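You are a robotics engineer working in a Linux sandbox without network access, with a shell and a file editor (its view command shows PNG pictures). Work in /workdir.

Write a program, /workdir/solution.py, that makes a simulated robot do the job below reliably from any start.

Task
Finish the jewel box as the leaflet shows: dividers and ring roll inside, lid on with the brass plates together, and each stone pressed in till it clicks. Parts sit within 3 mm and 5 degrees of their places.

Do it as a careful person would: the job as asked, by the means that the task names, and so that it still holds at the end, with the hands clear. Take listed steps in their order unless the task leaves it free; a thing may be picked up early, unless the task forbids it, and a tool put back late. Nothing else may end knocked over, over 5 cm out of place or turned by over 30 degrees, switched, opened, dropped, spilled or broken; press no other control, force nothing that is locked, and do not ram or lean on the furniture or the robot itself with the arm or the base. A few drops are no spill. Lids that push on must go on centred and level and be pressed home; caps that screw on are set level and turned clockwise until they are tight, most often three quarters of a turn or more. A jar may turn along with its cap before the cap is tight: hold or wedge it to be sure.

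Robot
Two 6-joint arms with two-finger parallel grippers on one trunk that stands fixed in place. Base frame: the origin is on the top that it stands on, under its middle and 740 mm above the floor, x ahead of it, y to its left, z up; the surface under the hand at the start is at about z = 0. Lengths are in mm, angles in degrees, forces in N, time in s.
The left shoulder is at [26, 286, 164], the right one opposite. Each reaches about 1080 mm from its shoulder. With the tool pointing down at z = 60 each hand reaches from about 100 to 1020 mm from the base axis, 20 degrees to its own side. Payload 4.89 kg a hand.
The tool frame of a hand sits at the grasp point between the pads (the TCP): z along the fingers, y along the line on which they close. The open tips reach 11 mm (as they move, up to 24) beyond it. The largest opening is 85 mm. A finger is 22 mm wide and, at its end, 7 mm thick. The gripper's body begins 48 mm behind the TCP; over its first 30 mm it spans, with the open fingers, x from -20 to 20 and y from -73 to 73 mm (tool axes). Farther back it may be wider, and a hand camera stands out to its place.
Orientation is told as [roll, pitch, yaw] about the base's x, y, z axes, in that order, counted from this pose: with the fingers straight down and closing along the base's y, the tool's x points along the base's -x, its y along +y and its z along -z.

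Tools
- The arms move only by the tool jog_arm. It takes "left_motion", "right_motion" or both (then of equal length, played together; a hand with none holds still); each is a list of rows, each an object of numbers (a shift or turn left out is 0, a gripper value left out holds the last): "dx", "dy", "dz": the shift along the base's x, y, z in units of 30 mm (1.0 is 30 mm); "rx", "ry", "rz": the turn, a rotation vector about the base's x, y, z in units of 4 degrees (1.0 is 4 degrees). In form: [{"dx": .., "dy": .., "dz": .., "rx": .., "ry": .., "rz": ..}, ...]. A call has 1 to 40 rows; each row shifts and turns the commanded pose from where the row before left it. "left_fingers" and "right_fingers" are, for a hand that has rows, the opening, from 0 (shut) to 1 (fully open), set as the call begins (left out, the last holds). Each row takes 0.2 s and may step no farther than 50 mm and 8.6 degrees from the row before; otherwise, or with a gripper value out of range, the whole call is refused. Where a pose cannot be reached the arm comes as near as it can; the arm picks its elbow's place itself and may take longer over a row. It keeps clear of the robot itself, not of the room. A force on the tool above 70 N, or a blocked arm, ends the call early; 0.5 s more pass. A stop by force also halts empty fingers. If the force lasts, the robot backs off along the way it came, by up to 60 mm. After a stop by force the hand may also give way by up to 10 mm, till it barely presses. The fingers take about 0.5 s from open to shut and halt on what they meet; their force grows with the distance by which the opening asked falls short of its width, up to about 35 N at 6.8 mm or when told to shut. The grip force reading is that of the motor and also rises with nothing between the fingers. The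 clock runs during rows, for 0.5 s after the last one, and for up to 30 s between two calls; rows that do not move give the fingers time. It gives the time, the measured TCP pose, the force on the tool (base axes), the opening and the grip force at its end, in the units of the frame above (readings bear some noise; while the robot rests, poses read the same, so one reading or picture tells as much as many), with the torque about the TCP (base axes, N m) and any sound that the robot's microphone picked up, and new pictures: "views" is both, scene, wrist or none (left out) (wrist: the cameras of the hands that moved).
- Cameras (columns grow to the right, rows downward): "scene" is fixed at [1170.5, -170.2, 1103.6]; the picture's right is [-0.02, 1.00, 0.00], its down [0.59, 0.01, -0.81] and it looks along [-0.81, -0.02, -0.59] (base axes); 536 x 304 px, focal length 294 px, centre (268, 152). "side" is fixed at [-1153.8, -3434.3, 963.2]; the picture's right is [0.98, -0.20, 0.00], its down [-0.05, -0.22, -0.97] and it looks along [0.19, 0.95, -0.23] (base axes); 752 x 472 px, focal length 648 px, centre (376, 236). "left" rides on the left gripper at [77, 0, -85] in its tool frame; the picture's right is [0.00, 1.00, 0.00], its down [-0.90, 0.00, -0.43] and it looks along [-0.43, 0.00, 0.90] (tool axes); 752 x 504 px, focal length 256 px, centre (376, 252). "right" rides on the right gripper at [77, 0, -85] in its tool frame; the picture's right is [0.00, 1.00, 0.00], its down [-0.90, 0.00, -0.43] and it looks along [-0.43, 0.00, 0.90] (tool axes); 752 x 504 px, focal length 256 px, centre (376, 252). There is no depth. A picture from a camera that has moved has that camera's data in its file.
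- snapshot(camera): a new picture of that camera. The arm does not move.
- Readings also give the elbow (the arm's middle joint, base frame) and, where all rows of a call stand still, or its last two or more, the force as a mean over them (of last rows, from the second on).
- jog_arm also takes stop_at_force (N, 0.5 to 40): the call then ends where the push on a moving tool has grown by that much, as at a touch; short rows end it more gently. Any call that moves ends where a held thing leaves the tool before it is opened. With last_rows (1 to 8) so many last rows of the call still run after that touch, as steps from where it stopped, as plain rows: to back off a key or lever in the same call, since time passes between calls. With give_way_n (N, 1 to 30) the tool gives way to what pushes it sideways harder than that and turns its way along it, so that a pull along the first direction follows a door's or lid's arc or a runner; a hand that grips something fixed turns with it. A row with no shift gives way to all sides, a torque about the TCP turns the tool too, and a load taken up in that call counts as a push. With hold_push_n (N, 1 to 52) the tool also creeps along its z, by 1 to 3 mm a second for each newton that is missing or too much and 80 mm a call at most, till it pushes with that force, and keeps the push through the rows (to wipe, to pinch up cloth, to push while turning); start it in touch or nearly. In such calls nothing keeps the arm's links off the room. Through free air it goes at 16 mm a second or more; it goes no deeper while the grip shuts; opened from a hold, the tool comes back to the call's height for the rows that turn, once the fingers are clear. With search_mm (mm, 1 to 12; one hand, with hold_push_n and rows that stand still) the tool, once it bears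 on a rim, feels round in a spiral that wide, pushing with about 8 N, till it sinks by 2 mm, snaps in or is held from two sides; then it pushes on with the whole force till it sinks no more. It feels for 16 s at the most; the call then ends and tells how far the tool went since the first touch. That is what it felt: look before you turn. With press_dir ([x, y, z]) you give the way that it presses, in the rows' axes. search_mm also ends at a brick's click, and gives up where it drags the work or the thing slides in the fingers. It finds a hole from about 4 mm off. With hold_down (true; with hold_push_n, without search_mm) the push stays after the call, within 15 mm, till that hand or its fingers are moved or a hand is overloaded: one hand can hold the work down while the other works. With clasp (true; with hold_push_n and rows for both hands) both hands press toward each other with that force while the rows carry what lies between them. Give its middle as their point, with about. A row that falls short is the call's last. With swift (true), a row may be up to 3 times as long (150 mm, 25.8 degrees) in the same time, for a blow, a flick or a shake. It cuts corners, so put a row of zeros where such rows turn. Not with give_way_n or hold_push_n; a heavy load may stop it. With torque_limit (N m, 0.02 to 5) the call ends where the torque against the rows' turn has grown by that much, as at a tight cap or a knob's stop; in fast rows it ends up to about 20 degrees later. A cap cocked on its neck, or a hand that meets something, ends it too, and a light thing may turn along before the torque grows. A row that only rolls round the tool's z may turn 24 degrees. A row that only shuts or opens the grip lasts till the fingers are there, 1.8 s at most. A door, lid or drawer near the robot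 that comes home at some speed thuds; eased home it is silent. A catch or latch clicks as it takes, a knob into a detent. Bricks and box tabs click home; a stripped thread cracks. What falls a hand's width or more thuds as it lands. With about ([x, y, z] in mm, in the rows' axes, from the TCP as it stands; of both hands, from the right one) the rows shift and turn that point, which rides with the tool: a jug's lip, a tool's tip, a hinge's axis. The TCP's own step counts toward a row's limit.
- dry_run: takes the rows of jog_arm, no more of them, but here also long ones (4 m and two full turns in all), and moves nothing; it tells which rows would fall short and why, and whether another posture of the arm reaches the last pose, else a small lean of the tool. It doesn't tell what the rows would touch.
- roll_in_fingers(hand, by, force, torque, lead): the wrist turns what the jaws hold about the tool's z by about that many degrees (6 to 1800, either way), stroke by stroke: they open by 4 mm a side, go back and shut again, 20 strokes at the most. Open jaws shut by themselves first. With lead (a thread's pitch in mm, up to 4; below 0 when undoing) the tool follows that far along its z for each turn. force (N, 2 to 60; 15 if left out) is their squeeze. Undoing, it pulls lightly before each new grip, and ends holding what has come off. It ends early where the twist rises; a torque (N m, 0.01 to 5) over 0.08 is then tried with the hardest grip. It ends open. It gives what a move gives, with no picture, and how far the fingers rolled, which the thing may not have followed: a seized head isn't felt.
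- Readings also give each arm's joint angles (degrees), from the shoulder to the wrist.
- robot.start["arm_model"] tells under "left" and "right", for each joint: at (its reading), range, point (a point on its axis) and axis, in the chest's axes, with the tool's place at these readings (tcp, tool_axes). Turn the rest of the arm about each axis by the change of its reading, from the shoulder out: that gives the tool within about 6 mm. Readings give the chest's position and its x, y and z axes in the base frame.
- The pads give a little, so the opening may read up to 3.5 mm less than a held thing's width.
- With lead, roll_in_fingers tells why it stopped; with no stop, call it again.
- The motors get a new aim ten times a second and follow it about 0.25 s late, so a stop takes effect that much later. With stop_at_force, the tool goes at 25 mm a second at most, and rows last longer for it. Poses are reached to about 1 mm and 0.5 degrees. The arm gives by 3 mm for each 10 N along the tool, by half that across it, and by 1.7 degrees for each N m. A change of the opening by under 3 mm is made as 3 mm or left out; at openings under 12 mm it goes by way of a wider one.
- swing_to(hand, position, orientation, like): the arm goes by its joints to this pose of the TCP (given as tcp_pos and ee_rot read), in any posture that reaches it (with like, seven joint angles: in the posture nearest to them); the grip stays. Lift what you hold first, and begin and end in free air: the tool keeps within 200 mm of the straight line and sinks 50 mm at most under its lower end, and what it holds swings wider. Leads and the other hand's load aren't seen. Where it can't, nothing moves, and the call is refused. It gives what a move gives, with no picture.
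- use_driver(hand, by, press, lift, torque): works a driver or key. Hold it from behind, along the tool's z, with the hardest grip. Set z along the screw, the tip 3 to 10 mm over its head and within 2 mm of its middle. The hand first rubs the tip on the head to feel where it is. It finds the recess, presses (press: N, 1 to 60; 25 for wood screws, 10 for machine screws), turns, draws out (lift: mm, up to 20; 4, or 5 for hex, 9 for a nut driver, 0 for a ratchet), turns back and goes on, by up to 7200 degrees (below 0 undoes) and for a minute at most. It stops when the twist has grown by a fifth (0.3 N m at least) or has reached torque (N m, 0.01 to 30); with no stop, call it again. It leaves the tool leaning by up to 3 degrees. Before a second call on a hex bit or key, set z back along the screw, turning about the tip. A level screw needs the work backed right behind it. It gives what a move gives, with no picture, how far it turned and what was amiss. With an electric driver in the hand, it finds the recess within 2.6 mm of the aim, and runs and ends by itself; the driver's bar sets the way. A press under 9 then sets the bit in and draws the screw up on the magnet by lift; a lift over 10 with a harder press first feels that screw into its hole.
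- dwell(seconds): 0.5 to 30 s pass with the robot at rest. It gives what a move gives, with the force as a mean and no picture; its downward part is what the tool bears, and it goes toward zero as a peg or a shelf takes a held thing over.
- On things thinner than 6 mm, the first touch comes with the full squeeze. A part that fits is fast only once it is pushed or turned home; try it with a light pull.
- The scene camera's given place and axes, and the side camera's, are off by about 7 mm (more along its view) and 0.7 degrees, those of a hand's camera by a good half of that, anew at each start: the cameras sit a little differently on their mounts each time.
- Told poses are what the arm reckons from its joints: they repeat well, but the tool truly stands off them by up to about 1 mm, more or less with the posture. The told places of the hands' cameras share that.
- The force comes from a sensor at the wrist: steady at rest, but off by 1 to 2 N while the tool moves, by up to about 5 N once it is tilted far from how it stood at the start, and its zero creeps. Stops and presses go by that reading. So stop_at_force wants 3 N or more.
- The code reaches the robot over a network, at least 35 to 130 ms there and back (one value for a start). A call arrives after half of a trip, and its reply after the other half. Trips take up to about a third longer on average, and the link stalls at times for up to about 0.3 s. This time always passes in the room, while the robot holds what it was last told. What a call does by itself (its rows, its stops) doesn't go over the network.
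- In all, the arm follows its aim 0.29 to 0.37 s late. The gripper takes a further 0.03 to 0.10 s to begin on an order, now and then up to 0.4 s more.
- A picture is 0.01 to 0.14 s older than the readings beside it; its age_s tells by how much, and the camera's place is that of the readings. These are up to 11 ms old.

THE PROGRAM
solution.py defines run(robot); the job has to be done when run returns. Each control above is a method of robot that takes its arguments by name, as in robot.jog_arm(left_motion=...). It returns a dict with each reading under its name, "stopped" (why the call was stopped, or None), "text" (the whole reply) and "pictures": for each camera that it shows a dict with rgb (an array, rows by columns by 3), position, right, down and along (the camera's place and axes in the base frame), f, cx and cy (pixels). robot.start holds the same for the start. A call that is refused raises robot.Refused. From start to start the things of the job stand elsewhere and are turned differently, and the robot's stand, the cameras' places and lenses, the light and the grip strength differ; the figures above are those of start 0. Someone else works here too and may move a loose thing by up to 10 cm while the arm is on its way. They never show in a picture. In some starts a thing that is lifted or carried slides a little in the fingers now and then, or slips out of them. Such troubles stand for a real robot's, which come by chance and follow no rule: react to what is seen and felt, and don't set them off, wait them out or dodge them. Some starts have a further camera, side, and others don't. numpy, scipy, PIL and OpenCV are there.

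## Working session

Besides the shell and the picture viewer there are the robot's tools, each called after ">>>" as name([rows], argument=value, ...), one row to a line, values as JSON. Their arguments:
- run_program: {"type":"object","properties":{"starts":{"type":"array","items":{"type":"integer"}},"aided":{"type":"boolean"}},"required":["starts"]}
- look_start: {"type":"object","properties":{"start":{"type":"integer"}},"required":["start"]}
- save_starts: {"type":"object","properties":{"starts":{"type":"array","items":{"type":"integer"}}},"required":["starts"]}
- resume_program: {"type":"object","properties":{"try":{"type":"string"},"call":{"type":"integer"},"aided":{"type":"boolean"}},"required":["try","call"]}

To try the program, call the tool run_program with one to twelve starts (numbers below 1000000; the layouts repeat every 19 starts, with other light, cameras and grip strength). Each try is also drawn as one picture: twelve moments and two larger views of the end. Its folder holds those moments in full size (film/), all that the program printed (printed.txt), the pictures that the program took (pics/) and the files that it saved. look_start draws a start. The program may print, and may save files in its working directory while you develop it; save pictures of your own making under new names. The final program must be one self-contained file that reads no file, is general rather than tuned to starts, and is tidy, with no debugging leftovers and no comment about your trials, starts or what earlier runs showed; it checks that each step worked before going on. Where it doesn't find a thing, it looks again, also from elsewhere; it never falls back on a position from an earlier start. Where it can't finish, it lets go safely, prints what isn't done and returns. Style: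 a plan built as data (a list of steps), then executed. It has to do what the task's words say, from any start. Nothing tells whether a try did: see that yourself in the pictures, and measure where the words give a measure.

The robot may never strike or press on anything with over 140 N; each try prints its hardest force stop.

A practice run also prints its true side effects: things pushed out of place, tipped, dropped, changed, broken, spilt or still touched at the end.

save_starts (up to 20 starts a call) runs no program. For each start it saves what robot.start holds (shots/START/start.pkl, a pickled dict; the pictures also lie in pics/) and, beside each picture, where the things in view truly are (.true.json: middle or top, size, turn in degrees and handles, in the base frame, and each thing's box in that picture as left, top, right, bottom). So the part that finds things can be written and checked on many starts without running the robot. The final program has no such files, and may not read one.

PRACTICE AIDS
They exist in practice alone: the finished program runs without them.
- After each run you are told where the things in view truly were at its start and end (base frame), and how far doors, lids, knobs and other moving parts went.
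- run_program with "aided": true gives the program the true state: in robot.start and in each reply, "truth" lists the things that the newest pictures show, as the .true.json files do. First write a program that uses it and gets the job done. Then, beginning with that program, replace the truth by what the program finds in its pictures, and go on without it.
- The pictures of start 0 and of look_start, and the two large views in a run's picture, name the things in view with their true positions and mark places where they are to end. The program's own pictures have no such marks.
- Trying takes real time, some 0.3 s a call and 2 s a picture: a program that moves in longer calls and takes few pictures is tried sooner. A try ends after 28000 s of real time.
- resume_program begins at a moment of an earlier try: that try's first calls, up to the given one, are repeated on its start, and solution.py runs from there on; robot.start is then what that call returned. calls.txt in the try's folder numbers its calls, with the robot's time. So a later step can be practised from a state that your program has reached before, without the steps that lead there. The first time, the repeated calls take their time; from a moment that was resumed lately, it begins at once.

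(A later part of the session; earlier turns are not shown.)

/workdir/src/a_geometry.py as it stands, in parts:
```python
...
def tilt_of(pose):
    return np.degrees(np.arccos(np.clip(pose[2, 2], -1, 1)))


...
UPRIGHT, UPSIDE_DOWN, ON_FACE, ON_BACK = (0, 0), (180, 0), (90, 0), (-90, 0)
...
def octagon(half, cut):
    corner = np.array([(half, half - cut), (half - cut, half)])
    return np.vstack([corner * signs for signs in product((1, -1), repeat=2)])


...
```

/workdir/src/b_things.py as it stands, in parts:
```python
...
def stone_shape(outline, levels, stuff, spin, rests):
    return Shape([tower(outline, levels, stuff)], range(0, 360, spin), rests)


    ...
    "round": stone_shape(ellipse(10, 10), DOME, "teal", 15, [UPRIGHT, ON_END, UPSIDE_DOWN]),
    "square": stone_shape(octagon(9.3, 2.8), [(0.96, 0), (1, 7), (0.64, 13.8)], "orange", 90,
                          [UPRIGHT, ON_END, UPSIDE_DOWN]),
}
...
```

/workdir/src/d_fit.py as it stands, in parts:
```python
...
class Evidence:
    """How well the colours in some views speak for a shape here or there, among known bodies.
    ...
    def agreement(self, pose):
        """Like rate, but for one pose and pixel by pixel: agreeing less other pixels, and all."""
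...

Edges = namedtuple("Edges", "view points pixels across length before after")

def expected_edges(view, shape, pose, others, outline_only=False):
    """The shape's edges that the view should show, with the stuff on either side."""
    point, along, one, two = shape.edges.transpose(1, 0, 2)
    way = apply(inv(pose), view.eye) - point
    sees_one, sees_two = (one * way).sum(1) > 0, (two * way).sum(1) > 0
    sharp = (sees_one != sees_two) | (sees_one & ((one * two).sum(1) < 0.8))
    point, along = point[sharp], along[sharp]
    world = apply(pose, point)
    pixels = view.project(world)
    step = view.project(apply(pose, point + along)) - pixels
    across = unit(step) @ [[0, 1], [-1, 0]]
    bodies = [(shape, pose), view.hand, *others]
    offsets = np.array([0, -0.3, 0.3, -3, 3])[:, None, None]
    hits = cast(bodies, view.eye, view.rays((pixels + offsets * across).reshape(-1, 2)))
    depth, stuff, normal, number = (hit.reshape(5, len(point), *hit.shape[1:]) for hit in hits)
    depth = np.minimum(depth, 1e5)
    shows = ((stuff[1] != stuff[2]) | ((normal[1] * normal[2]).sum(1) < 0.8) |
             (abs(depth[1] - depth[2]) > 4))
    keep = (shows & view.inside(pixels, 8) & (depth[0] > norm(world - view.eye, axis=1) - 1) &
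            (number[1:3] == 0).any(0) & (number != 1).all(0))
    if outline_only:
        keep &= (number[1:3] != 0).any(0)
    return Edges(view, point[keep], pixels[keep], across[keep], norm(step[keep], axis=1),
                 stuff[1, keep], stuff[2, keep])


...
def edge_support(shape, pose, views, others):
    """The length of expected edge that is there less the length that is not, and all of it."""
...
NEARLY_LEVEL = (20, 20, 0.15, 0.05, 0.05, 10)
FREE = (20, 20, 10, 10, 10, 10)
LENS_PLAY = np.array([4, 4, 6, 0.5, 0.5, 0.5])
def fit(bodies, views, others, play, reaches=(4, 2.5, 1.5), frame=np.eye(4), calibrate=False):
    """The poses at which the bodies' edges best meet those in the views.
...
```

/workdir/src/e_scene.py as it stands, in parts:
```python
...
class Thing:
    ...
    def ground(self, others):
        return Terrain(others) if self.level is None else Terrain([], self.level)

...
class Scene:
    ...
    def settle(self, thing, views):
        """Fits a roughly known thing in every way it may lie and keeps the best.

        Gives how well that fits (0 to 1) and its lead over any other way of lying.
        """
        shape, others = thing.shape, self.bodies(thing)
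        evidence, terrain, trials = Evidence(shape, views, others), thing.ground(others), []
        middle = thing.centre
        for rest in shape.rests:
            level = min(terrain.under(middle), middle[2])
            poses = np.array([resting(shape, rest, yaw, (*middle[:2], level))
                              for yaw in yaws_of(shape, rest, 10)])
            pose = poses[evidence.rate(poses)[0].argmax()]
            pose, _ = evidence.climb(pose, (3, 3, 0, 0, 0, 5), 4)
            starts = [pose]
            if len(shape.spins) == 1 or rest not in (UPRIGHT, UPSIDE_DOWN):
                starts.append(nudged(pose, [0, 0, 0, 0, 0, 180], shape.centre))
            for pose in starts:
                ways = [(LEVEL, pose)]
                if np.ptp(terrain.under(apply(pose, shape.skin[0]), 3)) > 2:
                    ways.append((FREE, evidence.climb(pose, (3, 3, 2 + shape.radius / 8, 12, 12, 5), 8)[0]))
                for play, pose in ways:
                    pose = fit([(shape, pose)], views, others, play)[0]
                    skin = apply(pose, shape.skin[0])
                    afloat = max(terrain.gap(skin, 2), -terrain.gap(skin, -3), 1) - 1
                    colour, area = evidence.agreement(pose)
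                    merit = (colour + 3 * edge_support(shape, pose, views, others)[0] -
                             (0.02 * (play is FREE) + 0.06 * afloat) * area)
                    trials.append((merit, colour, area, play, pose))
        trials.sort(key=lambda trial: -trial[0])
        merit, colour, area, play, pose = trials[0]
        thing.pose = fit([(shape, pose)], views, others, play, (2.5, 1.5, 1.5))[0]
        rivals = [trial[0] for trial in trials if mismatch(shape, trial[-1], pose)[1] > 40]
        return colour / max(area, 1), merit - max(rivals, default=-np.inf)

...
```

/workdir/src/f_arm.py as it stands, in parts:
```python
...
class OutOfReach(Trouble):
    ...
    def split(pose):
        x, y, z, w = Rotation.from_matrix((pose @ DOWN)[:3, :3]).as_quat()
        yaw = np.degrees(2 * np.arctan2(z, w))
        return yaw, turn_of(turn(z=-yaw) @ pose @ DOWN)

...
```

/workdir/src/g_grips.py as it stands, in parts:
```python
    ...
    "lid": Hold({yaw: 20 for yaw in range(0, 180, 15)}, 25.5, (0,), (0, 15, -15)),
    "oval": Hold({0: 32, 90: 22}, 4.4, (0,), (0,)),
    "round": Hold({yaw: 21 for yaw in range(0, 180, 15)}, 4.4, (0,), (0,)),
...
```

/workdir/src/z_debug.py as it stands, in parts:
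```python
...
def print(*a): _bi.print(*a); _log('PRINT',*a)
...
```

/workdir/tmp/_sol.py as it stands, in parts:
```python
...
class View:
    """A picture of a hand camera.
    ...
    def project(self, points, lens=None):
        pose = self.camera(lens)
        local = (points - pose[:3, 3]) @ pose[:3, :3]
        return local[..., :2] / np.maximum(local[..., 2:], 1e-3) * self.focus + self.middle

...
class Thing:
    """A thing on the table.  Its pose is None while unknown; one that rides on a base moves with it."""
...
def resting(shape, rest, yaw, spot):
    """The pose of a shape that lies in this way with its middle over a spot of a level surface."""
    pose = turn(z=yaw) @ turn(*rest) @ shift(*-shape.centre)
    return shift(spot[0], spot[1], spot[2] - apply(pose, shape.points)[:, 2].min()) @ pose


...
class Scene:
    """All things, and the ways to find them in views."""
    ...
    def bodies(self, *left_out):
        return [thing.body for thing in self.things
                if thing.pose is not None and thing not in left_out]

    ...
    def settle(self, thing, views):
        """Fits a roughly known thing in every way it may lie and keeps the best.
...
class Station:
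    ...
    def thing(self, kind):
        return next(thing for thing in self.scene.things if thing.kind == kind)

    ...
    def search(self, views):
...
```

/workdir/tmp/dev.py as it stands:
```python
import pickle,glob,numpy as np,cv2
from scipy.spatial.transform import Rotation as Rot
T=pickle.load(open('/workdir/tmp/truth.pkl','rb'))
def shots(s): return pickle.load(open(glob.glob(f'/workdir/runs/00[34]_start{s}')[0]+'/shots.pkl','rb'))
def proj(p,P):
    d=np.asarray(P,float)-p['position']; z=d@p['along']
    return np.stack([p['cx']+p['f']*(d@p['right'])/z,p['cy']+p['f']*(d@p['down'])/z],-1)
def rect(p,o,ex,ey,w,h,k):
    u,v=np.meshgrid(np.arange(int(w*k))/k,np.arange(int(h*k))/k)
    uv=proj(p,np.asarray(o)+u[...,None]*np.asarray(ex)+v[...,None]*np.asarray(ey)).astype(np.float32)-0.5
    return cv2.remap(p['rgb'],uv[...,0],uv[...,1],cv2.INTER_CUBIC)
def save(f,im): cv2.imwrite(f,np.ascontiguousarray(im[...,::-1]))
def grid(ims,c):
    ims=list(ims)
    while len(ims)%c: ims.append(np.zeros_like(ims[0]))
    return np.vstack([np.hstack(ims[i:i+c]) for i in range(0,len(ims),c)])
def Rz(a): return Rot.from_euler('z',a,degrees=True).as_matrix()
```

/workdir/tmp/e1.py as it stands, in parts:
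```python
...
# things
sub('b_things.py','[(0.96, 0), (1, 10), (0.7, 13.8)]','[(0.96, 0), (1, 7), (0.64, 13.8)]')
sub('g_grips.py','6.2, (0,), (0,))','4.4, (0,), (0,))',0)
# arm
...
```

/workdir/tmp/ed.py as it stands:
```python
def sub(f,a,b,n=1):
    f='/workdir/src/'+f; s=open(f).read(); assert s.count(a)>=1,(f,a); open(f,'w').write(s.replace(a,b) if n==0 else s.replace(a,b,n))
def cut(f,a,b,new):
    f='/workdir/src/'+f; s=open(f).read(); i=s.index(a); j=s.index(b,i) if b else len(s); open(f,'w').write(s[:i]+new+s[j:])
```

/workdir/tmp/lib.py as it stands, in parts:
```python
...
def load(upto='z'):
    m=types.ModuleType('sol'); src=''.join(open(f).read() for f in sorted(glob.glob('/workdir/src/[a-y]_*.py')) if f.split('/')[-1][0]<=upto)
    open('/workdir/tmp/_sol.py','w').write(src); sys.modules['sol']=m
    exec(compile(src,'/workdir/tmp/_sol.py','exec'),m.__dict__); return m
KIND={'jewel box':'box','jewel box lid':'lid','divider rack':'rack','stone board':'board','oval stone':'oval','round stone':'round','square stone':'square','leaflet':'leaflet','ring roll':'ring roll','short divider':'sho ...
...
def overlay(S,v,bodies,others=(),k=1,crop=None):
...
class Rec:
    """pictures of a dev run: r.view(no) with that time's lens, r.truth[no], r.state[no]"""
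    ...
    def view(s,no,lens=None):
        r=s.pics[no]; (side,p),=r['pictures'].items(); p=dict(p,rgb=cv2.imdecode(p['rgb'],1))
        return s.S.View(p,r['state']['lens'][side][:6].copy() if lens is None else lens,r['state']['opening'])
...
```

```bash
cd /workdir; sed -n '/\[25[0-9] p/,/\[340 p/p' runs/015_start13/log.txt | grep -E "settle|choose|set_down|refit|find" | cut -c1-150 | head -40; echo; sed -n '/\[285 p/,/\[440 p/p' runs/015_start1/log.txt | grep -E "settle|choose|set_down|PRINT|find" | cut -c1-150 | head -50
```

```text
[252 p51 t411] settle square v3 [  0.6  136.88] [44.6, -88.2, 6.9] y47.2 T0.0 ERR [0.6, -0.2, -0.1] y2.2 trueT0
[261 p51 t411] choose_move square right cost 236 final False open 37 tooltilt 15
[263 p52 t414] refit square 0.59 [44.6, -88.2, 6.9] y47.0 T0.0 ERR [0.6, -0.2, -0.1] y2.0 trueT0
[272 p52 t432] set_down tooltilt 15
[275 p53 t434] settle square v1 [ 0.97 49.99] [130.4, 29.5, 6.9] y28.3 T180.0 ERR [0.4, -1.5, -0.1] y-0.7 trueT0
[278 p54 t436] settle square v2 [  0.75 154.93] [130.5, 29.6, 6.9] y28.7 T180.0 ERR [0.5, -1.4, -0.1] y-0.3 trueT0
[279 p54 t436] choose_move square right cost 414 final False open 37 tooltilt 45
[281 p55 t440] refit square 0.57 [130.5, 29.7, 8.1] y28.7 T180.0 ERR [0.5, -1.3, 1.1] y-0.3 trueT0
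[290 p55 t462] set_down tooltilt 45
[293 p56 t465] settle square v1 [  0.98 131.88] [129.6, 31.5, 9.3] y-115.7 T90.0 ERR [0.6, 0.5, -0.7] y4.3 trueT90
[296 p57 t469] settle square v2 [  0.7  519.42] [129.6, 31.6, 9.3] y-159.5 T90.0 ERR [0.6, 0.6, -0.7] y-39.5 trueT90
[297 p57 t469] choose_move square right cost 282 final False open 37 tooltilt 45
[299 p58 t475] refit square 0.53 [129.3, 30.9, 9.2] y-103.9 T90.0 ERR [0.3, -0.1, -0.8] y16.1 trueT90
[307 p58 t496] set_down tooltilt 45
[310 p59 t499] settle square v1 [ 0.96 46.19] [130.2, 29.1, 6.9] y29.1 T180.0 ERR [0.2, -0.9, -0.1] y-0.9 trueT0
[313 p60 t501] settle square v2 [ 0.76 83.98] [130.2, 29.1, 6.9] y28.8 T180.0 ERR [0.2, -0.9, -0.1] y-1.2 trueT0
[314 p60 t501] choose_move square right cost 414 final False open 37 tooltilt 45
[316 p61 t504] refit square 0.56 [130.2, 29.2, 8.0] y29.1 T180.0 ERR [0.2, -0.8, 1.0] y-0.9 trueT0
[332 p61 t536] set_down tooltilt 45
[335 p62 t539] settle square v1 [  0.98 130.05] [128.8, 31.8, 9.3] y-106.9 T90.0 ERR [0.8, 0.8, -0.7] y13.1 trueT90
[338 p63 t544] settle square v2 [  0.71 371.2 ] [129.1, 31.8, 9.3] y49.6 T90.0 ERR [1.1, 0.8, -0.7] y-10.4 trueT90
[339 p63 t544] choose_move square right cost 282 final False open 37 tooltilt 45
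[341 p64 t549] refit square 0.53 [128.6, 31.4, 9.2] y-87.4 T90.0 ERR [0.6, 0.4, -0.8] y32.6 trueT90
[349 p64 t570] set_down tooltilt 45
[352 p65 t573] settle square v1 [ 0.97 59.43] [130.9, 29.6, 6.9] y29.2 T180.0 ERR [-0.1, -0.4, -0.1] y-0.8 trueT0
[355 p66 t576] settle square v2 [  0.75 123.34] [130.9, 29.6, 6.9] y29.1 T180.0 ERR [-0.1, -0.4, -0.1] y-0.9 trueT0
[356 p66 t576] choose_move square right cost 414 final False open 37 tooltilt 45
[358 p67 t579] refit square 0.6 [131.0, 29.7, 8.4] y29.2 T180.0 ERR [-0.0, -0.3, 1.4] y-0.8 trueT0
[369 p67 t604] set_down tooltilt 45
[372 p68 t607] settle square v1 [  0.97 114.99] [129.2, 30.6, 9.3] y-89.0 T90.0 ERR [0.2, 0.6, -0.7] y31.0 trueT90
[375 p69 t611] settle square v2 [  0.69 429.56] [129.4, 30.5, 9.3] y-63.6 T90.0 ERR [0.4, 0.5, -0.7] y-33.6 trueT90
[376 p69 t611] choose_move square right cost 282 final False open 37 tooltilt 45
[378 p70 t617] refit square 0.52 [128.9, 30.0, 9.2] y-36.4 T90.0 ERR [-0.1, 0.0, -0.8] y-6.4 trueT90
[387 p70 t640] set_down tooltilt 45
[390 p71 t642] settle square v1 [ 0.96 30.22] [130.2, 28.9, 6.9] y29.2 T180.0 ERR [0.2, -1.1, -0.1] y-0.8 trueT0
[393 p72 t645] settle square v2 [ 0.75 87.41] [130.2, 28.9, 6.9] y29.2 T180.0 ERR [0.2, -1.1, -0.1] y-0.8 trueT0
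[394 p72 t645] choose_move square right cost 414 final False open 37 tooltilt 45
[396 p73 t648] refit square 0.57 [130.3, 29.0, 8.2] y29.3 T180.0 ERR [0.3, -1.0, 1.2] y-0.7 trueT0
[411 p73 t678] set_down tooltilt 45
[414 p74 t681] settle square v1 [  0.98 120.51] [130.5, 30.6, 9.3] y-97.0 T90.0 ERR [0.5, 0.6, -0.7] y23.0 trueT90
```

```bash
cd /workdir/tmp; cat > t_sq.py <<'E'
from lib import *
S=load(); ims=[]
for (run,st),nos in (((15,13),(54,57,60,66)),((15,1),(55,58,61,65))):
    r=Rec(S,(run,st))
    for no in nos:
        v=r.view(no); ts=[t for t in r.truth[no] if KIND.get(t['name'])=='square']
        t=min(ts,key=lambda t:np.linalg.norm(v.project(np.array(t['centre'],float))-v.middle))
        u=v.project(np.array(t['centre'],float)).astype(int)
        im=cv2.resize(v.rgb[u[1]-24:u[1]+24,u[0]-24:u[0]+24],None,fx=6,fy=6,interpolation=cv2.INTER_CUBIC)
        cv2.putText(im,f"{st}/{no} T{t['tilt']}",(4,16),0,.5,(0,0,255),1); ims.append(im)
save('a.png',grid(ims,4))
E
OMP_NUM_THREADS=1 python t_sq.py; grep -E "settle square|PRINT" ../runs/015_start1/log.txt | cut -c1-130 | head -24
```

```text
[235 p44 t354] PRINT round: the round stone slipped out of the fingers
[294 p54 t446] settle square v1 [  0.97 181.97] [211.4, -167.4, 6.9] y-1.5 T180.0 ERR [-0.6, 0.6, -0.1] y-0.5 trueT180
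[297 p55 t448] settle square v2 [  0.94 570.46] [211.4, -167.4, 6.9] y-2.4 T180.0 ERR [-0.6, 0.6, -0.1] y-1.4 trueT180
[313 p57 t479] settle square v1 [  0.98 141.43] [190.0, -119.7, 9.3] y5.4 T90.0 ERR [0.0, 1.3, -0.7] y-24.6 trueT90
[316 p58 t481] settle square v2 [  0.42 267.34] [190.4, -119.3, 9.3] y87.6 T90.0 ERR [0.4, 1.7, -0.7] y-32.4 trueT90
[322 p59 t490] PRINT square: the fingers met something at the square stone
[325 p60 t493] settle square v1 [  0.98 123.88] [189.9, -119.6, 9.3] y69.6 T90.0 ERR [-0.1, 1.4, -0.7] y39.6 trueT90
[328 p61 t495] settle square v2 [  0.49 201.56] [190.4, -119.5, 9.3] y22.9 T90.0 ERR [0.4, 1.5, -0.7] y-7.1 trueT90
[340 p62 t513] PRINT square: the square stone slipped out of the fingers
[346 p64 t518] settle square v1 [  0.98 128.12] [85.2, -158.8, 6.9] y22.6 T180.0 ERR [-0.8, 1.2, -0.1] y-1.4 trueT180
[349 p65 t521] settle square v2 [  0.71 272.14] [85.3, -159.0, 6.9] y22.4 T180.0 ERR [-0.7, 1.0, -0.1] y-1.6 trueT180
[364 p67 t547] settle square v1 [  1.   115.46] [129.1, -119.5, 9.3] y62.4 T90.0 ERR [0.1, 0.5, -0.7] y2.4 trueT90
[367 p68 t549] settle square v2 [ 0.54 93.39] [128.9, -118.8, 9.3] y150.5 T90.0 ERR [-0.1, 1.2, -0.7] y0.5 trueT90
[385 p70 t579] settle square v1 [ 0.98 30.98] [129.9, -119.7, 6.9] y60.9 T0.0 ERR [-0.1, 0.3, -0.1] y-0.1 trueT0
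[388 p71 t581] settle square v2 [ 0.77 52.91] [130.1, -119.1, 6.9] y60.7 T0.0 ERR [0.1, 0.9, -0.1] y-0.3 trueT0
[388 p71 t581] PRINT square: the square stone cannot be looked at
[394 p72 t604] settle square v1 [ 0.97 87.61] [130.1, -120.2, 6.9] y60.5 T0.0 ERR [0.1, -0.2, -0.1] y-0.5 trueT0
[397 p73 t606] settle square v2 [  0.75 192.71] [130.3, -119.9, 6.9] y61.3 T0.0 ERR [0.3, 0.1, -0.1] y0.3 trueT0
[419 p76 t638] settle square v1 [ 0.99 34.69] [245.0, -449.8, 6.9] y72.2 T0.0 ERR [0.0, 0.2, -0.1] y1.2 trueT0
[422 p77 t644] settle square v2 [  0.87 286.54] [244.9, -449.9, 6.9] y70.9 T0.0 ERR [-0.1, 0.1, -0.1] y-0.1 trueT0
[438 p79 t668] settle square v1 [ 0.99 17.11] [415.1, -329.7, 6.9] y0.4 T0.0 ERR [0.1, 0.3, -0.1] y0.4 trueT0
[441 p80 t670] settle square v2 [ 0.81 24.75] [415.4, -329.4, 6.9] y-0.3 T0.0 ERR [0.4, 0.6, -0.1] y-0.3 trueT0
[444 p81 t674] settle square v3 [  0.81 233.68] [415.5, -329.6, 6.9] y-1.1 T0.0 ERR [0.5, 0.4, -0.1] y-1.1 trueT0
[463 p83 t708] PRINT The box is finished.
```

View /workdir/tmp/a.png

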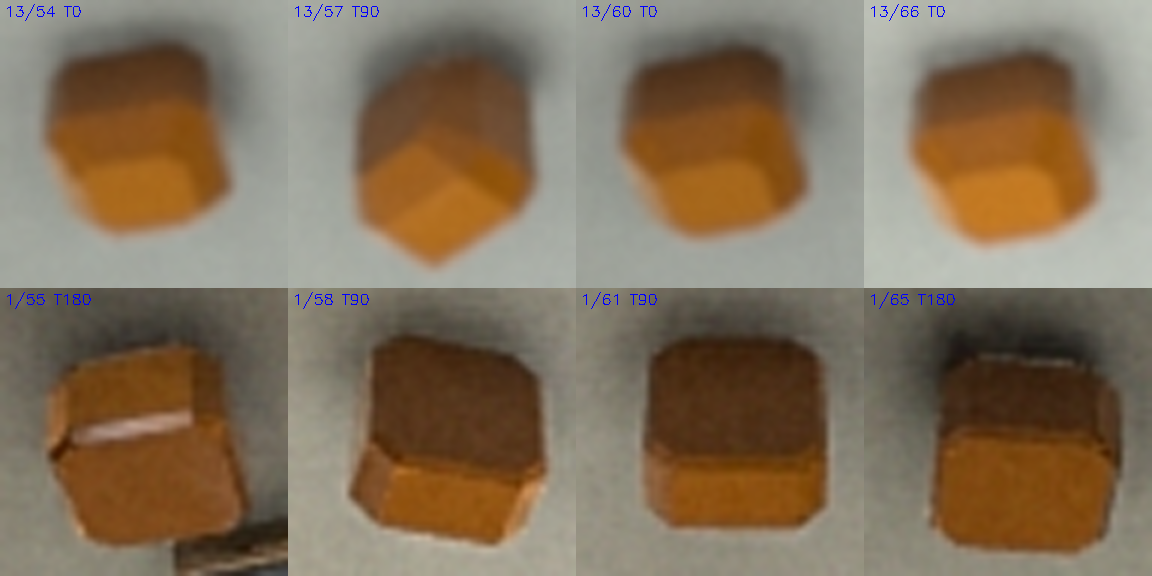

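```bash
cd /workdir/tmp; python - <<'E'
from ed import *
sub('d_fit.py','((one * two).sum(1) < 0.8))','((one * two).sum(1) < CREASE))')
sub('d_fit.py','((normal[1] * normal[2]).sum(1) < 0.8)','((normal[1] * normal[2]).sum(1) < CREASE)')
sub('d_fit.py','Edges = namedtuple','CREASE = 0.91      # faces whose normals agree less than this show an edge between them\nEdges = namedtuple')
E
cat > mk_insp.py <<'E'
# collects the inspections (lists of picture numbers) of stones from the logs
from lib import *
import re,os
S=load(); out=[]
for d in sorted(glob.glob('/workdir/runs/01[2-9]_start*')+glob.glob('/workdir/runs/0[2-9]*_start*')):
    if not os.path.exists(d+'/rec.pkl'): continue
    run,st=map(int,re.search(r'(\d+)_start(\d+)',d).groups()); r=Rec(S,(run,st)); L=[]
    for l in open(d+'/log.txt'):
        m=re.match(r'\[\d+ p(\d+) t\d+\] settle (oval|round|square) v(\d) .*\] \[(.*?)\] y\S+ T\S+ ERR \[(.*?)\].*trueT(\d+)',l)
        if m: L.append((m.group(2),int(m.group(1)),int(m.group(3)),np.array(eval(m.group(4))),int(m.group(6))))
    for k,(kind,no,n,c,tilt) in enumerate(L):
        if n==2:
            pics=[(r.pics[p]['pictures'],r.pics[p]['state']) for p in (no-1,no)]
            t=min([t for t in r.truth[no] if KIND.get(t['name'])==kind],key=lambda t:np.linalg.norm(t['centre']-c))
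            out.append(dict(id=f'{run}/{st}/{no}',kind=kind,pics=pics,truth=t,c=c))
pickle.dump(out,open('insp.pkl','wb')); print(len(out),{k:[sum(o['kind']==k and a<=o['truth']['tilt']<=b for o in out) for a,b in((0,5),(6,60),(61,120),(121,180))] for k in S.CUPS})
E
cat >> lib.py <<'E'
def insp(S,o):
    """views, scene and part of a recorded inspection"""
    vs=[]
    for pics,st in o['pics']:
        (side,p),=pics.items(); vs.append(S.View(dict(p,rgb=cv2.imdecode(p['rgb'],1)),st['lens'][side].copy(),st['opening']))
    th=[S.Thing(k) for k,_,_ in st['things']]
    for t,(k,p,b) in zip(th,st['things']): t.own_pose=p; t.base=None if b is None else th[b]
    part=min([t for t in th if t.kind==o['kind'] and t.pose is not None],key=lambda t:np.linalg.norm(t.centre-o['c']))
    return vs,S.Scene(th),part
E
OMP_NUM_THREADS=1 python mk_insp.py
cat > t_sqfit.py <<'E'
from lib import *
from scipy.optimize import minimize
S=load(); O=[o for o in pickle.load(open('insp.pkl','rb')) if o['kind']=='square' and o['truth']['tilt'] in (0,180)]
seen=set(); D=[]
for o in O:
    key=o['id'].split('/')[1],tuple(o['truth']['centre'])
    if key in seen: continue
    seen.add(key); vs,sc,part=insp(S,o); D.append((o,vs,sc.bodies(part),part.centre))
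D=D[:18]; print(len(D))
def score(p):
    half,cut,band,top,foot,h=p
    sh=S.stone_shape(S.octagon(half,cut),[(foot,0),(1,1.0),(1,band),(top,h)],'orange',90,[S.UPRIGHT]); tot=0
    for o,vs,others,c in D:
        t=o['truth']; pose=S.resting(sh,S.UPRIGHT if t['tilt']==0 else S.UPSIDE_DOWN,t['yaw'],(c[0],c[1],t['centre'][2]-7))
        pose=S.fit([(sh,pose)],vs,others,(20,20,.5,.01,.01,10),(2.5,1.5))[0]; su,l=S.edge_support(sh,pose,vs,others); tot+=su/l
    return tot/len(D)
p=np.array([9.3,2.8,7,.64,.92,13.8]); steps=[.2,.4,.6,.03,.03,.3]; best=score(p); print(best)
for it in range(3):
    for i in range(6):
        for sg in (1,-1):
            while True:
                q=p.copy(); q[i]+=sg*steps[i]; s=score(q)
                if s>best: best,p=s,q
                else: break
    print(p.round(2),round(best,3),flush=True)
E
OMP_NUM_THREADS=1 timeout 550 python t_sqfit.py
```

```text
123 {'oval': [33, 7, 0, 0], 'round': [25, 1, 0, 0], 'square': [43, 0, 11, 3]}
18
0.19754890297002695
[ 9.5   2.8   9.4   0.61  0.95 14.1 ] 0.336
[ 9.5   3.2   9.4   0.61  0.95 14.1 ] 0.346
[ 9.5   3.2   9.4   0.61  0.95 14.1 ] 0.346
```

```bash
cd /workdir/tmp; cat > t_sq2.py <<'E'
from lib import *
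S=load(); O=[o for o in pickle.load(open('insp.pkl','rb')) if o['kind']=='square' and o['truth']['tilt'] in (0,)]
pick=[o for o in O if o['id'] in('15/13/54','15/1/80')]+[o for o in O if o['id'].startswith('15/8')][:1]+[o for o in O if o['id'].startswith('15/12')][:1]; ims=[]
for p in ([9.5,3.2,9.4,.61,.95,14.1],[9.5,3,7,.62,.95,14]):
  half,cut,band,top,foot,h=p
  sh=S.stone_shape(S.octagon(half,cut),[(foot,0),(1,1.0),(1,band),(top,h)],'orange',90,[S.UPRIGHT])
  for o in pick:
    vs,sc,part=insp(S,o); t=o['truth']; c=part.centre; others=sc.bodies(part)
    pose=S.resting(sh,S.UPRIGHT,t['yaw'],(c[0],c[1],t['centre'][2]-7)); pose=S.fit([(sh,pose)],vs,others,(20,20,.5,.01,.01,10),(2.5,1.5))[0]
    ims.append(overlay(S,vs[1],[(sh,pose)],others,k=6,crop=24))
save('a.png',grid(ims,4))
E
OMP_NUM_THREADS=1 python t_sq2.py
```

```text
(no output)
```

View /workdir/tmp/a.png

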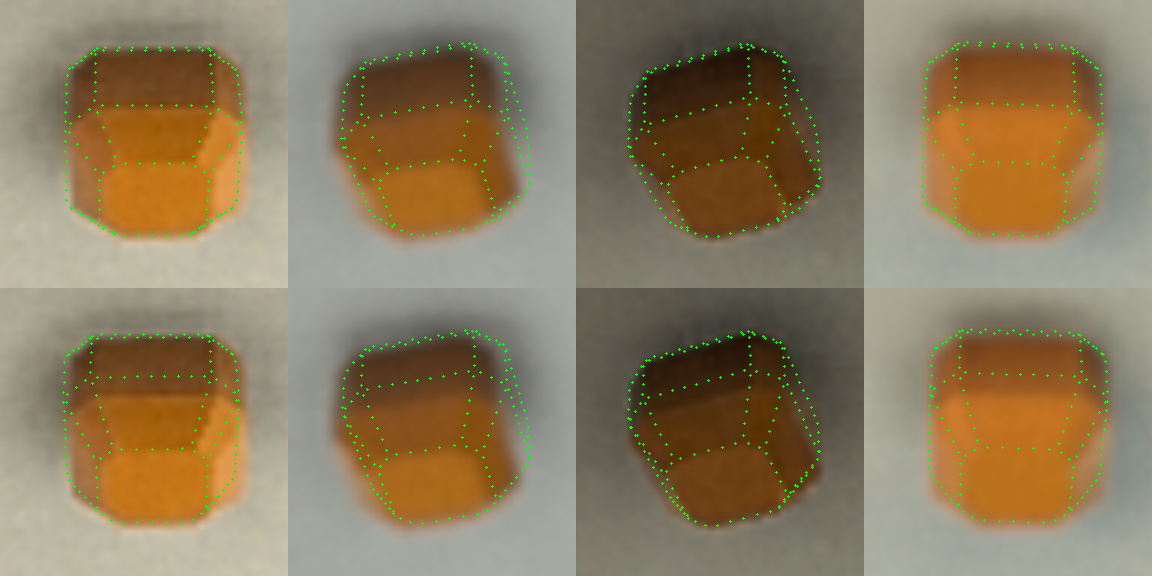

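```bash
cd /workdir/tmp; python - <<'E'
from ed import *
sub('b_things.py','''stone_shape(octagon(9.3, 2.8), [(0.96, 0), (1, 7), (0.64, 13.8)], "orange", 90,
                          [UPRIGHT''','''stone_shape(octagon(9.5, 3.1), [(0.95, 0), (1, 1), (1, 9.5), (0.61, 14)], "orange", 90,
                          [UPRIGHT''')
sub('g_grips.py','4.4, (0,), (0,))','4.6, (0,), (0,))',0)
E
cat > t_insp.py <<'E'
from lib import *
import sys
S=load(); O=pickle.load(open('insp.pkl','rb')); res={}
for o in O:
    if len(sys.argv)>1 and o['kind'] not in sys.argv[1:]: continue
    vs,sc,part=insp(S,o); q,lead=sc.settle(part,vs); t=o['truth']; tl=S.tilt_of(part.pose); e=np.linalg.norm((part.centre-t['centre'])[:2])
    ok=abs(tl-t['tilt'])<8
    res.setdefault(o['kind'],[]).append((lead if abs(tl-t['tilt'])<45 else -lead,o['id'],q,e,ok,tl,t['tilt']))
for k,v in res.items():
    v.sort(); print(k,len(v),'median lead',round(np.median([x[0] for x in v])),'xy rms',np.sqrt(np.mean([x[3]**2 for x in v])).round(2))
    print('  low:',' '.join(f'{x[1]}:{x[0]:.0f}' for x in v[:8])); print('  bad:',[(x[1],round(x[5]),x[6]) for x in v if not x[4]]); print('  minq',sorted(round(x[2],2) for x in v)[:5])
E
OMP_NUM_THREADS=1 timeout 550 python t_insp.py
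```

```text
oval 40 median lead 425 xy rms 0.73
  low: 15/13/29:169 12/4/54:210 13/4/36:239 12/4/42:285 12/9/47:307 12/4/63:309 12/9/28:315 13/4/33:319
  bad: []
  minq [np.float64(0.9), np.float64(0.91), np.float64(0.91), np.float64(0.91), np.float64(0.91)]
round 26 median lead 279 xy rms 0.91
  low: 13/0/69:91 15/13/42:131 15/12/41:131 15/12/45:135 15/9/41:171 13/1/46:185 15/1/43:190 13/4/51:205
  bad: [('13/0/69', 49, 25)]
  minq [np.float64(0.85), np.float64(0.87), np.float64(0.88), np.float64(0.88), np.float64(0.89)]
square 57 median lead 330 xy rms 0.94
  low: 15/13/54:-36 15/13/90:-20 13/4/64:14 15/13/72:21 15/13/66:36 15/13/84:39 15/13/78:63 15/12/53:64
  bad: [('15/13/54', 180, 0), ('15/13/90', 180, 0)]
  minq [np.float64(0.39), np.float64(0.41), np.float64(0.48), np.float64(0.54), np.float64(0.55)]
```

```bash
cd /workdir/tmp; python - <<'E'
from ed import *
sub('e_scene.py','''        evidence, terrain, trials = Evidence(shape, views, others), thing.ground(others), []
        middle = thing.centre
''','''        evidence, terrain, trials = Evidence(shape, views, others), thing.ground(others), []
        middle, singly = thing.centre, [Evidence(shape, [view], others) for view in views]

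        def marks(pose):
            """Agreeing pixels, all pixels and edge support; each view may be a little off by itself."""
            for view, single in zip(views, singly):
                own = fit([(shape, pose)], [view], others, SLIGHT, (2.5, 1.5))[0]
                yield *single.agreement(own), edge_support(shape, own, [view], others)[0]

''')
sub('e_scene.py','''                    colour, area = evidence.agreement(pose)
                    merit = (colour + 3 * edge_support(shape, pose, views, others)[0] -
                             (0.02 * (play is FREE) + 0.06 * afloat) * area)
''','''                    colour, area, support = np.sum(list(marks(pose)), 0)
                    merit = colour + 3 * support - (0.02 * (play is FREE) + 0.06 * afloat) * area
''')
sub('d_fit.py','FREE = (20','SLIGHT = (1, 1, 0.01, 0.01, 0.01, 0.5)\nFREE = (20')
E
OMP_NUM_THREADS=1 timeout 570 python t_insp.py
```

```text
oval 40 median lead 432 xy rms 0.73
  low: 15/13/29:259 12/4/54:296 13/4/36:318 13/4/41:318 12/9/33:319 12/4/45:323 12/4/63:342 12/4/58:350
  bad: []
  minq [np.float64(0.9), np.float64(0.91), np.float64(0.92), np.float64(0.92), np.float64(0.92)]
round 26 median lead 301 xy rms 0.91
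  low: 13/0/69:84 15/13/42:169 15/9/41:198 15/1/43:223 13/1/46:227 15/12/41:236 15/12/45:248 13/4/51:258
  bad: [('13/0/69', 49, 25)]
  minq [np.float64(0.86), np.float64(0.88), np.float64(0.89), np.float64(0.89), np.float64(0.9)]
square 57 median lead 311 xy rms 0.93
  low: 15/13/54:46 15/13/84:60 15/13/90:64 15/13/66:70 15/13/78:80 15/13/72:106 15/8/49:132 15/13/50:154
  bad: []
  minq [np.float64(0.41), np.float64(0.42), np.float64(0.48), np.float64(0.54), np.float64(0.56)]
```

```bash
cd /workdir; sed -n '/\[316 p/,/\[341 p/p' runs/015_start1/log.txt | cut -c1-200; echo; sed -n '/\[160 p/,/\[185 p/p' runs/015_start9/log.txt | cut -c1-200; echo;  sed -n '/\[212 p/,/\[224 p/p' runs/015_start4/log.txt | cut -c1-200; echo; sed -n '/\[345 p/,/\[362 p/p' runs/015_start4/log.txt | cut -c1-200
```

```text
[316 p58 t481] settle square v2 [  0.42 267.34] [190.4, -119.3, 9.3] y87.6 T90.0 ERR [0.4, 1.7, -0.7] y-32.4 trueT90
[317 p58 t481] choose_move square left cost 284 final False open 37 tooltilt 45
[319 p59 t484] refit square 0.65 [190.3, -119.5, 9.5] y-41.1 T90.0 ERR [0.3, 1.5, -0.5] y18.9 trueT90
[321 p59 t488]    jog {'stop_at_force': 8} [206.4, -109.3, 29.6] F [1.2, -0.1, 0.3] w 37.2 stopped in row 9 (left hand): TOUCH  
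[322 p59 t490] PRINT square: the fingers met something at the square stone
[325 p60 t493] settle square v1 [  0.98 123.88] [189.9, -119.6, 9.3] y69.6 T90.0 ERR [-0.1, 1.4, -0.7] y39.6 trueT90
[328 p61 t495] settle square v2 [  0.49 201.56] [190.4, -119.5, 9.3] y22.9 T90.0 ERR [0.4, 1.5, -0.7] y-7.1 trueT90
[329 p61 t495] choose_move square left cost 283 final False open 37 tooltilt 45
[331 p62 t498] refit square 0.62 [190.3, -119.6, 9.4] y10.2 T90.0 ERR [0.3, 1.4, -0.6] y-19.8 trueT90
[332 p62 t501]    jog {'stop_at_force': 8} [205.1, -111.3, 27.8] F [1.2, 0.7, -0.1] w 37.2   
[340 p62 t513]    jog {} [174.5, -129.9, 78.5] F [-1.4, -1.0, 0.7] w 0.0 stopped in row 19 (left hand): the held thing left the tool; the commanded pose is now the measured one  
[340 p62 t513] PRINT square: the square stone slipped out of the fingers
[343 p63 t516] find square v1 True [82.8, -160.0, 6.9] y26.8 T0.0 ERR [-3.2, 0.0, -0.1] y2.8 trueT180
[346 p64 t518] settle square v1 [  0.98 128.12] [85.2, -158.8, 6.9] y22.6 T180.0 ERR [-0.8, 1.2, -0.1] y-1.4 trueT180
[349 p65 t521] settle square v2 [  0.71 272.14] [85.3, -159.0, 6.9] y22.4 T180.0 ERR [-0.7, 1.0, -0.1] y-1.6 trueT180
[350 p65 t521] choose_move square left cost 418 final False open 37 tooltilt 45
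[352 p66 t524] refit square 0.56 [85.1, -158.9, 6.9] y22.7 T180.0 ERR [-0.9, 1.1, -0.1] y-1.3 trueT180
[354 p66 t528]    jog {'stop_at_force': 8} [100.6, -152.3, 28.0] F [2.2, 0.9, 0.6] w 37.2   
[359 p66 t541]    jog {'stop_at_force': 4} [118.5, -137.9, 25.7] F [-1.7, 0.1, 1.1] w 19.2 stopped in row 18 (left hand): TOUCH  
[361 p66 t544] set_down tooltilt 45
[364 p67 t547] settle square v1 [  1.   115.46] [129.1, -119.5, 9.3] y62.4 T90.0 ERR [0.1, 0.5, -0.7] y2.4 trueT90
[367 p68 t549] settle square v2 [ 0.54 93.39] [128.9, -118.8, 9.3] y150.5 T90.0 ERR [-0.1, 1.2, -0.7] y0.5 trueT90
[368 p68 t549] choose_move square left cost 286 final False open 37 tooltilt 45
[370 p69 t552] refit square 0.53 [129.1, -118.9, 9.3] y67.4 T90.0 ERR [0.1, 1.1, -0.7] y7.4 trueT90
[374 p69 t559]    jog {'stop_at_force': 8} [136.0, -103.2, 27.3] F [0.8, 0.0, 0.5] w 37.2   
[380 p69 t573]    jog {'stop_at_force': 4} [121.2, -136.3, 24.4] F [-1.3, 0.1, 1.4] w 19.2 stopped in row 19 (left hand): TOUCH  
[382 p69 t576] set_down tooltilt 45
[385 p70 t579] settle square v1 [ 0.98 30.98] [129.9, -119.7, 6.9] y60.9 T0.0 ERR [-0.1, 0.3, -0.1] y-0.1 trueT0
[388 p71 t581] settle square v2 [ 0.77 52.91] [130.1, -119.1, 6.9] y60.7 T0.0 ERR [0.1, 0.9, -0.1] y-0.3 trueT0
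[388 p71 t581] PRINT square: the square stone cannot be looked at
[394 p72 t604] settle square v1 [ 0.97 87.61] [130.1, -120.2, 6.9] y60.5 T0.0 ERR [0.1, -0.2, -0.1] y-0.5 trueT0
[397 p73 t606] settle square v2 [  0.75 192.71] [130.3, -119.9, 6.9] y61.3 T0.0 ERR [0.3, 0.1, -0.1] y0.3 trueT0
[398 p73 t606] choose_move square right cost 15 final True open 37 tooltilt 0
[400 p74 t609] refit square 0.62 [130.0, -120.1, 6.9] y61.0 T0.0 ERR [0.0, -0.1, -0.1] y-0.0 trueT0
[403 p74 t615]    jog {'stop_at_force': 8} [129.9, -120.4, 30.3] F [0.0, 0.6, -0.7] w 37.2   
[408 p75 t621] has_slid square 0.40  d 0.1 -0.0 w18.9 held: [270.7, 46.7, 90.6] y80.1 T0.3 ERR [0.7, 0.7, -0.4] y0.1 trueT0
[408 p75 t621] refit lid 0.74 [292.1, 10.1, 57.6] y170.3 T0.1 ERR [0.1, 1.1, -0.4] y0.3 trueT0
[413 p75 t629]    jog {'stop_at_force': 5} [271.2, 46.4, 83.7] F [-0.3, 0.0, 0.6] w 18.9 stopped in row 8 (right hand): TOUCH  
[414 p75 t631]    jog {'stop_at_force': 18} [271.1, 46.0, 82.4] F [-0.6, -1.0, -1.5] w 18.9 stopped in row 7 (right hand): TOUCH  snap
[416 p75 t634] perform square True ==========
[419 p76 t638] settle square v1 [ 0.99 34.69] [245.0, -449.8, 6.9] y72.2 T0.0 ERR [0.0, 0.2, -0.1] y1.2 trueT0
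[422 p77 t644] settle square v2 [  0.87 286.54] [244.9, -449.9, 6.9] y70.9 T0.0 ERR [-0.1, 0.1, -0.1] y-0.1 trueT0
[423 p77 t644]    dry right hand would fall short: row 3 (row 3: the arm would meet the robot's body; short by 3.0 mm and 10.0 degrees; another posture of the arm reaches the last pose)
[424 p77 t644]    dry right hand would fall short: row 3 (row 3: the arm would meet the robot's body; short by 3.0 mm and 10.0 degrees; another posture of the arm reaches the last pose)
[425 p77 t644] choose_move square right cost 253 final False open 37 tooltilt 30
[427 p78 t649] refit square 0.65 [245.1, -449.5, 6.9] y70.9 T0.0 ERR [0.1, 0.5, -0.1] y-0.1 trueT0
[428 p78 t652]    jog {'stop_at_force': 8} [251.1, -451.8, 28.4] F [0.2, 0.5, -0.3] w 36.7   
[433 p78 t662]    jog {'stop_at_force': 4} [421.7, -329.6, 28.2] F [0.6, 0.3, 0.1] w 18.9 stopped in row 18 (right hand): TOUCH  
[435 p78 t666] set_down tooltilt 30
[438 p79 t668] settle square v1 [ 0.99 17.11] [415.1, -329.7, 6.9] y0.4 T0.0 ERR [0.1, 0.3, -0.1] y0.4 trueT0
[441 p80 t670] settle square v2 [ 0.81 24.75] [415.4, -329.4, 6.9] y-0.3 T0.0 ERR [0.4, 0.6, -0.1] y-0.3 trueT0
[444 p81 t674] settle square v3 [  0.81 233.68] [415.5, -329.6, 6.9] y-1.1 T0.0 ERR [0.5, 0.4, -0.1] y-1.1 trueT0
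[445 p81 t674] choose_move square right cost 15 final True open 37 tooltilt 0
[447 p82 t678] refit square 0.64 [415.2, -329.6, 6.9] y-0.5 T0.0 ERR [0.2, 0.4, -0.1] y-0.5 trueT0
[449 p82 t682]    jog {'stop_at_force': 8} [414.4, -330.1, 29.1] F [0.2, 0.3, -0.2] w 37.2   
[454 p83 t689] has_slid square 0.31  d 0.1 0.0 w18.9 held: [325.2, 37.1, 91.0] y80.2 T0.6 ERR [0.2, 1.1, -0.0] y0.2 trueT1
[454 p83 t689] refit lid 0.73 [292.2, 10.2, 57.6] y170.2 T0.1 ERR [0.2, 0.2, -0.4] y0.2 trueT0
[459 p83 t697]    jog {'stop_at_force': 5} [323.7, 36.5, 82.3] F [0.3, 0.7, 0.4] w 18.9 stopped in row 9 (right hand): TOUCH  
[460 p83 t700]    jog {'stop_at_force': 18} [324.1, 36.3, 81.1] F [0.0, 0.5, 0.5] w 18.9 stopped in row 8 (right hand): TOUCH  snap
[462 p83 t703] perform square True ==========
[463 p83 t708] PRINT The box is finished.
[463 p83 t708] END cpu 35 wall 659



[345 p60 t545] choose_move round left cost 14 final True open 39 tooltilt 0
[347 p61 t547] refit round 0.89 [341.1, 236.6, 8.4] y-5.5 T0.0 ERR [0.1, -0.4, 0.4] y7.5 trueT0
[351 p61 t554]    jog {'stop_at_force': 8} [341.0, 236.8, 30.1] F [0.3, 0.3, 0.9] w 38.9   
[356 p62 t560] has_slid round 0.73  d 1.2 0.0 w20.4 held: [362.9, 52.1, 92.9] y-35.3 T0.2 ERR [-0.1, 0.1, 2.9] y-4.3 trueT0
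[356 p62 t560] refit lid 0.8 [333.9, 81.9, 57.9] y-95.3 T0.0 ERR [-0.1, -0.1, -0.1] y-0.3 trueT0
[359 p62 t565]    jog {'stop_at_force': 5} [363.5, 52.2, 85.6] F [0.4, 0.3, 1.2] w 20.4 stopped in row 8 (left hand): TOUCH  
[360 p62 t574]    jog {'hold_push_n': 4, 'press_dir': [0, 0, -1]} [363.1, 53.1, 85.3] F [-1.6, 0.2, 3.6] w 20.4   
[361 p62 t575]    jog {'stop_at_force': 5} [363.0, 53.2, 85.3] F [0.3, 0.0, 1.5] w 20.4 stopped in row 4 (left hand): TOUCH  
[362 p62 t583]    jog {'hold_push_n': 4, 'press_dir': [0, 0, -1]} [362.9, 53.2, 85.2] F [-0.8, -0.3, 5.6] w 20.4   
```

```bash
cd /workdir; cat > tmp/lg.sh <<'E'
#!/bin/sh
# lg.sh RUN START FROM TO [width]
awk -v a=$3 -v b=$4 '{n=substr($1,2)+0} n>=a&&n<=b' /workdir/runs/$1_start$2/log.txt | sed -e "s/   jog {'stop_at_force': /feel/" -e "s/   jog {'hold_push_n.*-1\]}/WIGGLE/" -e 's/stopped in row [0-9]* ([a-z]* hand)://' | cut -c1-${5:-160}
E
chmod +x tmp/lg.sh; tmp/lg.sh 015 9 160 204; echo; tmp/lg.sh 015 4 205 272
```

```text
[162 p32 t235] settle oval v1 [ 1.   75.79] [135.6, -135.7, 15.4] y97.6 T175.9 ERR [0.6, 0.3, 3.4] y0.6 trueT18
[165 p33 t237] settle oval v2 [  0.98 792.51] [135.0, -136.1, 12.6] y96.4 T22.4 ERR [-0.0, -0.1, 0.6] y-0.6 trueT18
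[166 p33 t237] choose_move oval left cost 252 final False open 49 tooltilt 32
[168 p34 t241] refit oval 0.77 [134.9, -136.2, 13.1] y96.9 T22.4 ERR [-0.1, -0.2, 1.1] y-0.1 trueT18
[170 p34 t245] feel8} [127.0, -140.9, 35.0] F [-0.2, -0.5, 2.0] w 49.1   
[173 p34 t249] PRINT oval: the fingers missed the oval stone
[176 p35 t252] find oval v1 True [154.9, -121.4, 14.4] y129.8 T0.0 ERR [-0.1, -0.4, 0.4] y-5.2 trueT0
[176 p35 t252] settle oval v1 [  1.   209.38] [154.7, -121.6, 14.4] y137.4 T180.0 ERR [-0.3, -0.6, 0.4] y2.4 trueT0
[179 p36 t254] settle oval v2 [  0.98 397.66] [155.0, -121.9, 14.4] y131.4 T0.0 ERR [-0.0, -0.9, 0.4] y-3.6 trueT0
[180 p36 t254] choose_move oval left cost 6 final True open 40 tooltilt 0
[182 p37 t257] refit oval 0.72 [154.9, -121.9, 14.4] y131.3 T0.0 ERR [-0.1, -0.9, 0.4] y-3.7 trueT0
[184 p37 t261] feel8} [154.8, -122.3, 35.4] F [0.5, 0.2, 0.5] w 39.9   
[190 p38 t269] has_slid oval 0.74  d 0.3 -0.0 w22.1 held: [421.7, 66.1, 92.5] y170.0 T0.3 ERR [-0.3, -0.9, 0.5] y-5.0 trueT1
[190 p38 t269] refit lid 0.66 [367.3, 75.5, 57.8] y170.5 T0.0 ERR [0.3, -0.5, -0.2] y0.5 trueT0
[192 p38 t273] feel5} [421.6, 66.8, 84.4] F [-0.4, -0.6, 0.3] w 22.1  TOUCH  
[193 p38 t275] feel18} [421.8, 66.8, 84.4] F [-0.1, -0.1, 0.6] w 22.1  TOUCH  
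[198 p39 t280] refit lid 0.77 [367.6, 76.0, 57.7] y170.4 T0.0 ERR [0.6, -0.0, -0.3] y0.4 trueT0
[198 p39 t280] refit oval 0.63 [420.6, 64.8, 60.1] y172.0 T0.0 ERR [-0.4, -1.2, -0.9] y1.0 trueT0
[198 p39 t280] sits oval True [2.  1.6]
[202 p39 t287] feel22} [420.9, 64.8, 91.7] F [0.2, -1.1, 1.6] w 0.0  TOUCH  snap
[203 p39 t288] click_in True
[203 p39 t288] perform oval True ==========

[205 p38 t339] feel5} [357.6, 52.6, 66.6] F [0.2, 0.3, 0.3] w 35.9   
[210 p39 t344] refit box 0.79 [334.7, 81.5, 21.0] y-94.6 T0.1 ERR [-0.3, -0.5, -0.0] y0.4 trueT0
[210 p39 t344] refit ring roll 0.93 [357.5, 52.9, 20.9] y85.1 T0.3 ERR [0.5, -0.1, 0.9] y0.1 trueT0
[210 p39 t344] sits ring roll True [1.  0.4]
[210 p39 t344] perform ring roll True ==========
[213 p40 t348] settle lid v1 [   0.81 3700.49] [565.1, -168.3, 23.0] y74.6 T0.0 ERR [1.1, -0.3, -0.0] y-0.4 trueT0
[214 p40 t348] choose_move lid left cost 13 final True open 38 tooltilt 0
[216 p41 t354] refit lid 0.79 [565.1, -168.5, 23.0] y74.6 T0.0 ERR [1.1, -0.5, -0.0] y-0.4 trueT0
[219 p41 t361] feel8} [565.0, -168.4, 50.2] F [0.4, 0.4, 1.0] w 38.5   
[223 p41 t367] PRINT lid: the fingers missed the lid
[226 p42 t369] find lid v1 True [489.9, -170.5, 23.0] y74.5 T0.0 ERR [0.9, -0.5, 0.0] y0.5 trueT0
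[226 p42 t369] settle lid v1 [   0.75 4267.62] [489.9, -170.7, 23.0] y74.3 T0.0 ERR [0.9, -0.7, -0.0] y0.3 trueT0
[227 p42 t369] choose_move lid left cost 14 final True open 38 tooltilt 0
[229 p43 t372] refit lid 0.77 [489.9, -170.8, 23.0] y74.3 T0.1 ERR [0.9, -0.8, -0.0] y0.3 trueT0
[230 p43 t376] feel8} [489.8, -170.8, 51.2] F [0.2, 0.2, 0.8] w 38.1   
[239 p44 t391] has_slid lid 0.63 SLID d -0.2 -3.1 w20.0 held: [313.6, 50.7, 90.4] y-94.2 T0.2 ERR [-0.4, -0.3, 0.4] y-3.2 trueT0
[239 p44 t391] PRINT lid: the lid has slid in the fingers
[242 p44 t401] feel4} [489.8, -181.1, 51.3] F [0.4, 0.1, -1.2] w 20.0  TOUCH  
[244 p44 t404] set_down tooltilt 0
[247 p45 t406] settle lid v1 [   0.81 3795.96] [489.7, -181.2, 23.0] y3.3 T0.0 ERR [0.7, -0.2, -0.0] y0.3 trueT0
[248 p45 t406] choose_move lid left cost 6 final True open 38 tooltilt 0
[250 p46 t408] refit lid 0.77 [489.6, -181.4, 23.0] y3.3 T0.1 ERR [0.6, -0.4, -0.0] y0.3 trueT0
[254 p46 t416] feel8} [489.7, -180.9, 50.0] F [0.1, 0.4, 0.4] w 37.7   
[263 p47 t429] has_slid lid 0.26  d -0.3 -0.0 w20.0 held: [329.2, 26.7, 90.3] y-94.5 T0.3 ERR [0.2, -0.3, 3.3] y0.5 trueT0
[263 p47 t429] refit box 0.72 [334.6, 81.7, 20.9] y-94.6 T0.1 ERR [-0.4, -0.3, -0.1] y0.4 trueT0
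[267 p47 t436] feel5} [334.5, 80.8, 88.4] F [0.3, 0.3, -1.3] w 20.0  TOUCH  
[268 p47 t444] WIGGLE [333.8, 81.4, 88.1] F [-1.2, -0.7, 3.7] w 20.0   
[269 p47 t445] feel5} [333.8, 81.5, 88.2] F [0.7, 0.2, -1.7] w 20.0  TOUCH  
[270 p47 t454] WIGGLE [334.4, 81.8, 87.8] F [-1.0, 0.9, 1.0] w 20.0   
[271 p47 t455] feel5} [334.3, 81.8, 87.8] F [0.1, 0.6, -1.6] w 20.0  TOUCH  
[272 p47 t457] feel18} [334.3, 81.8, 87.8] F [0.3, 0.4, -1.3] w 20.0  TOUCH  
```

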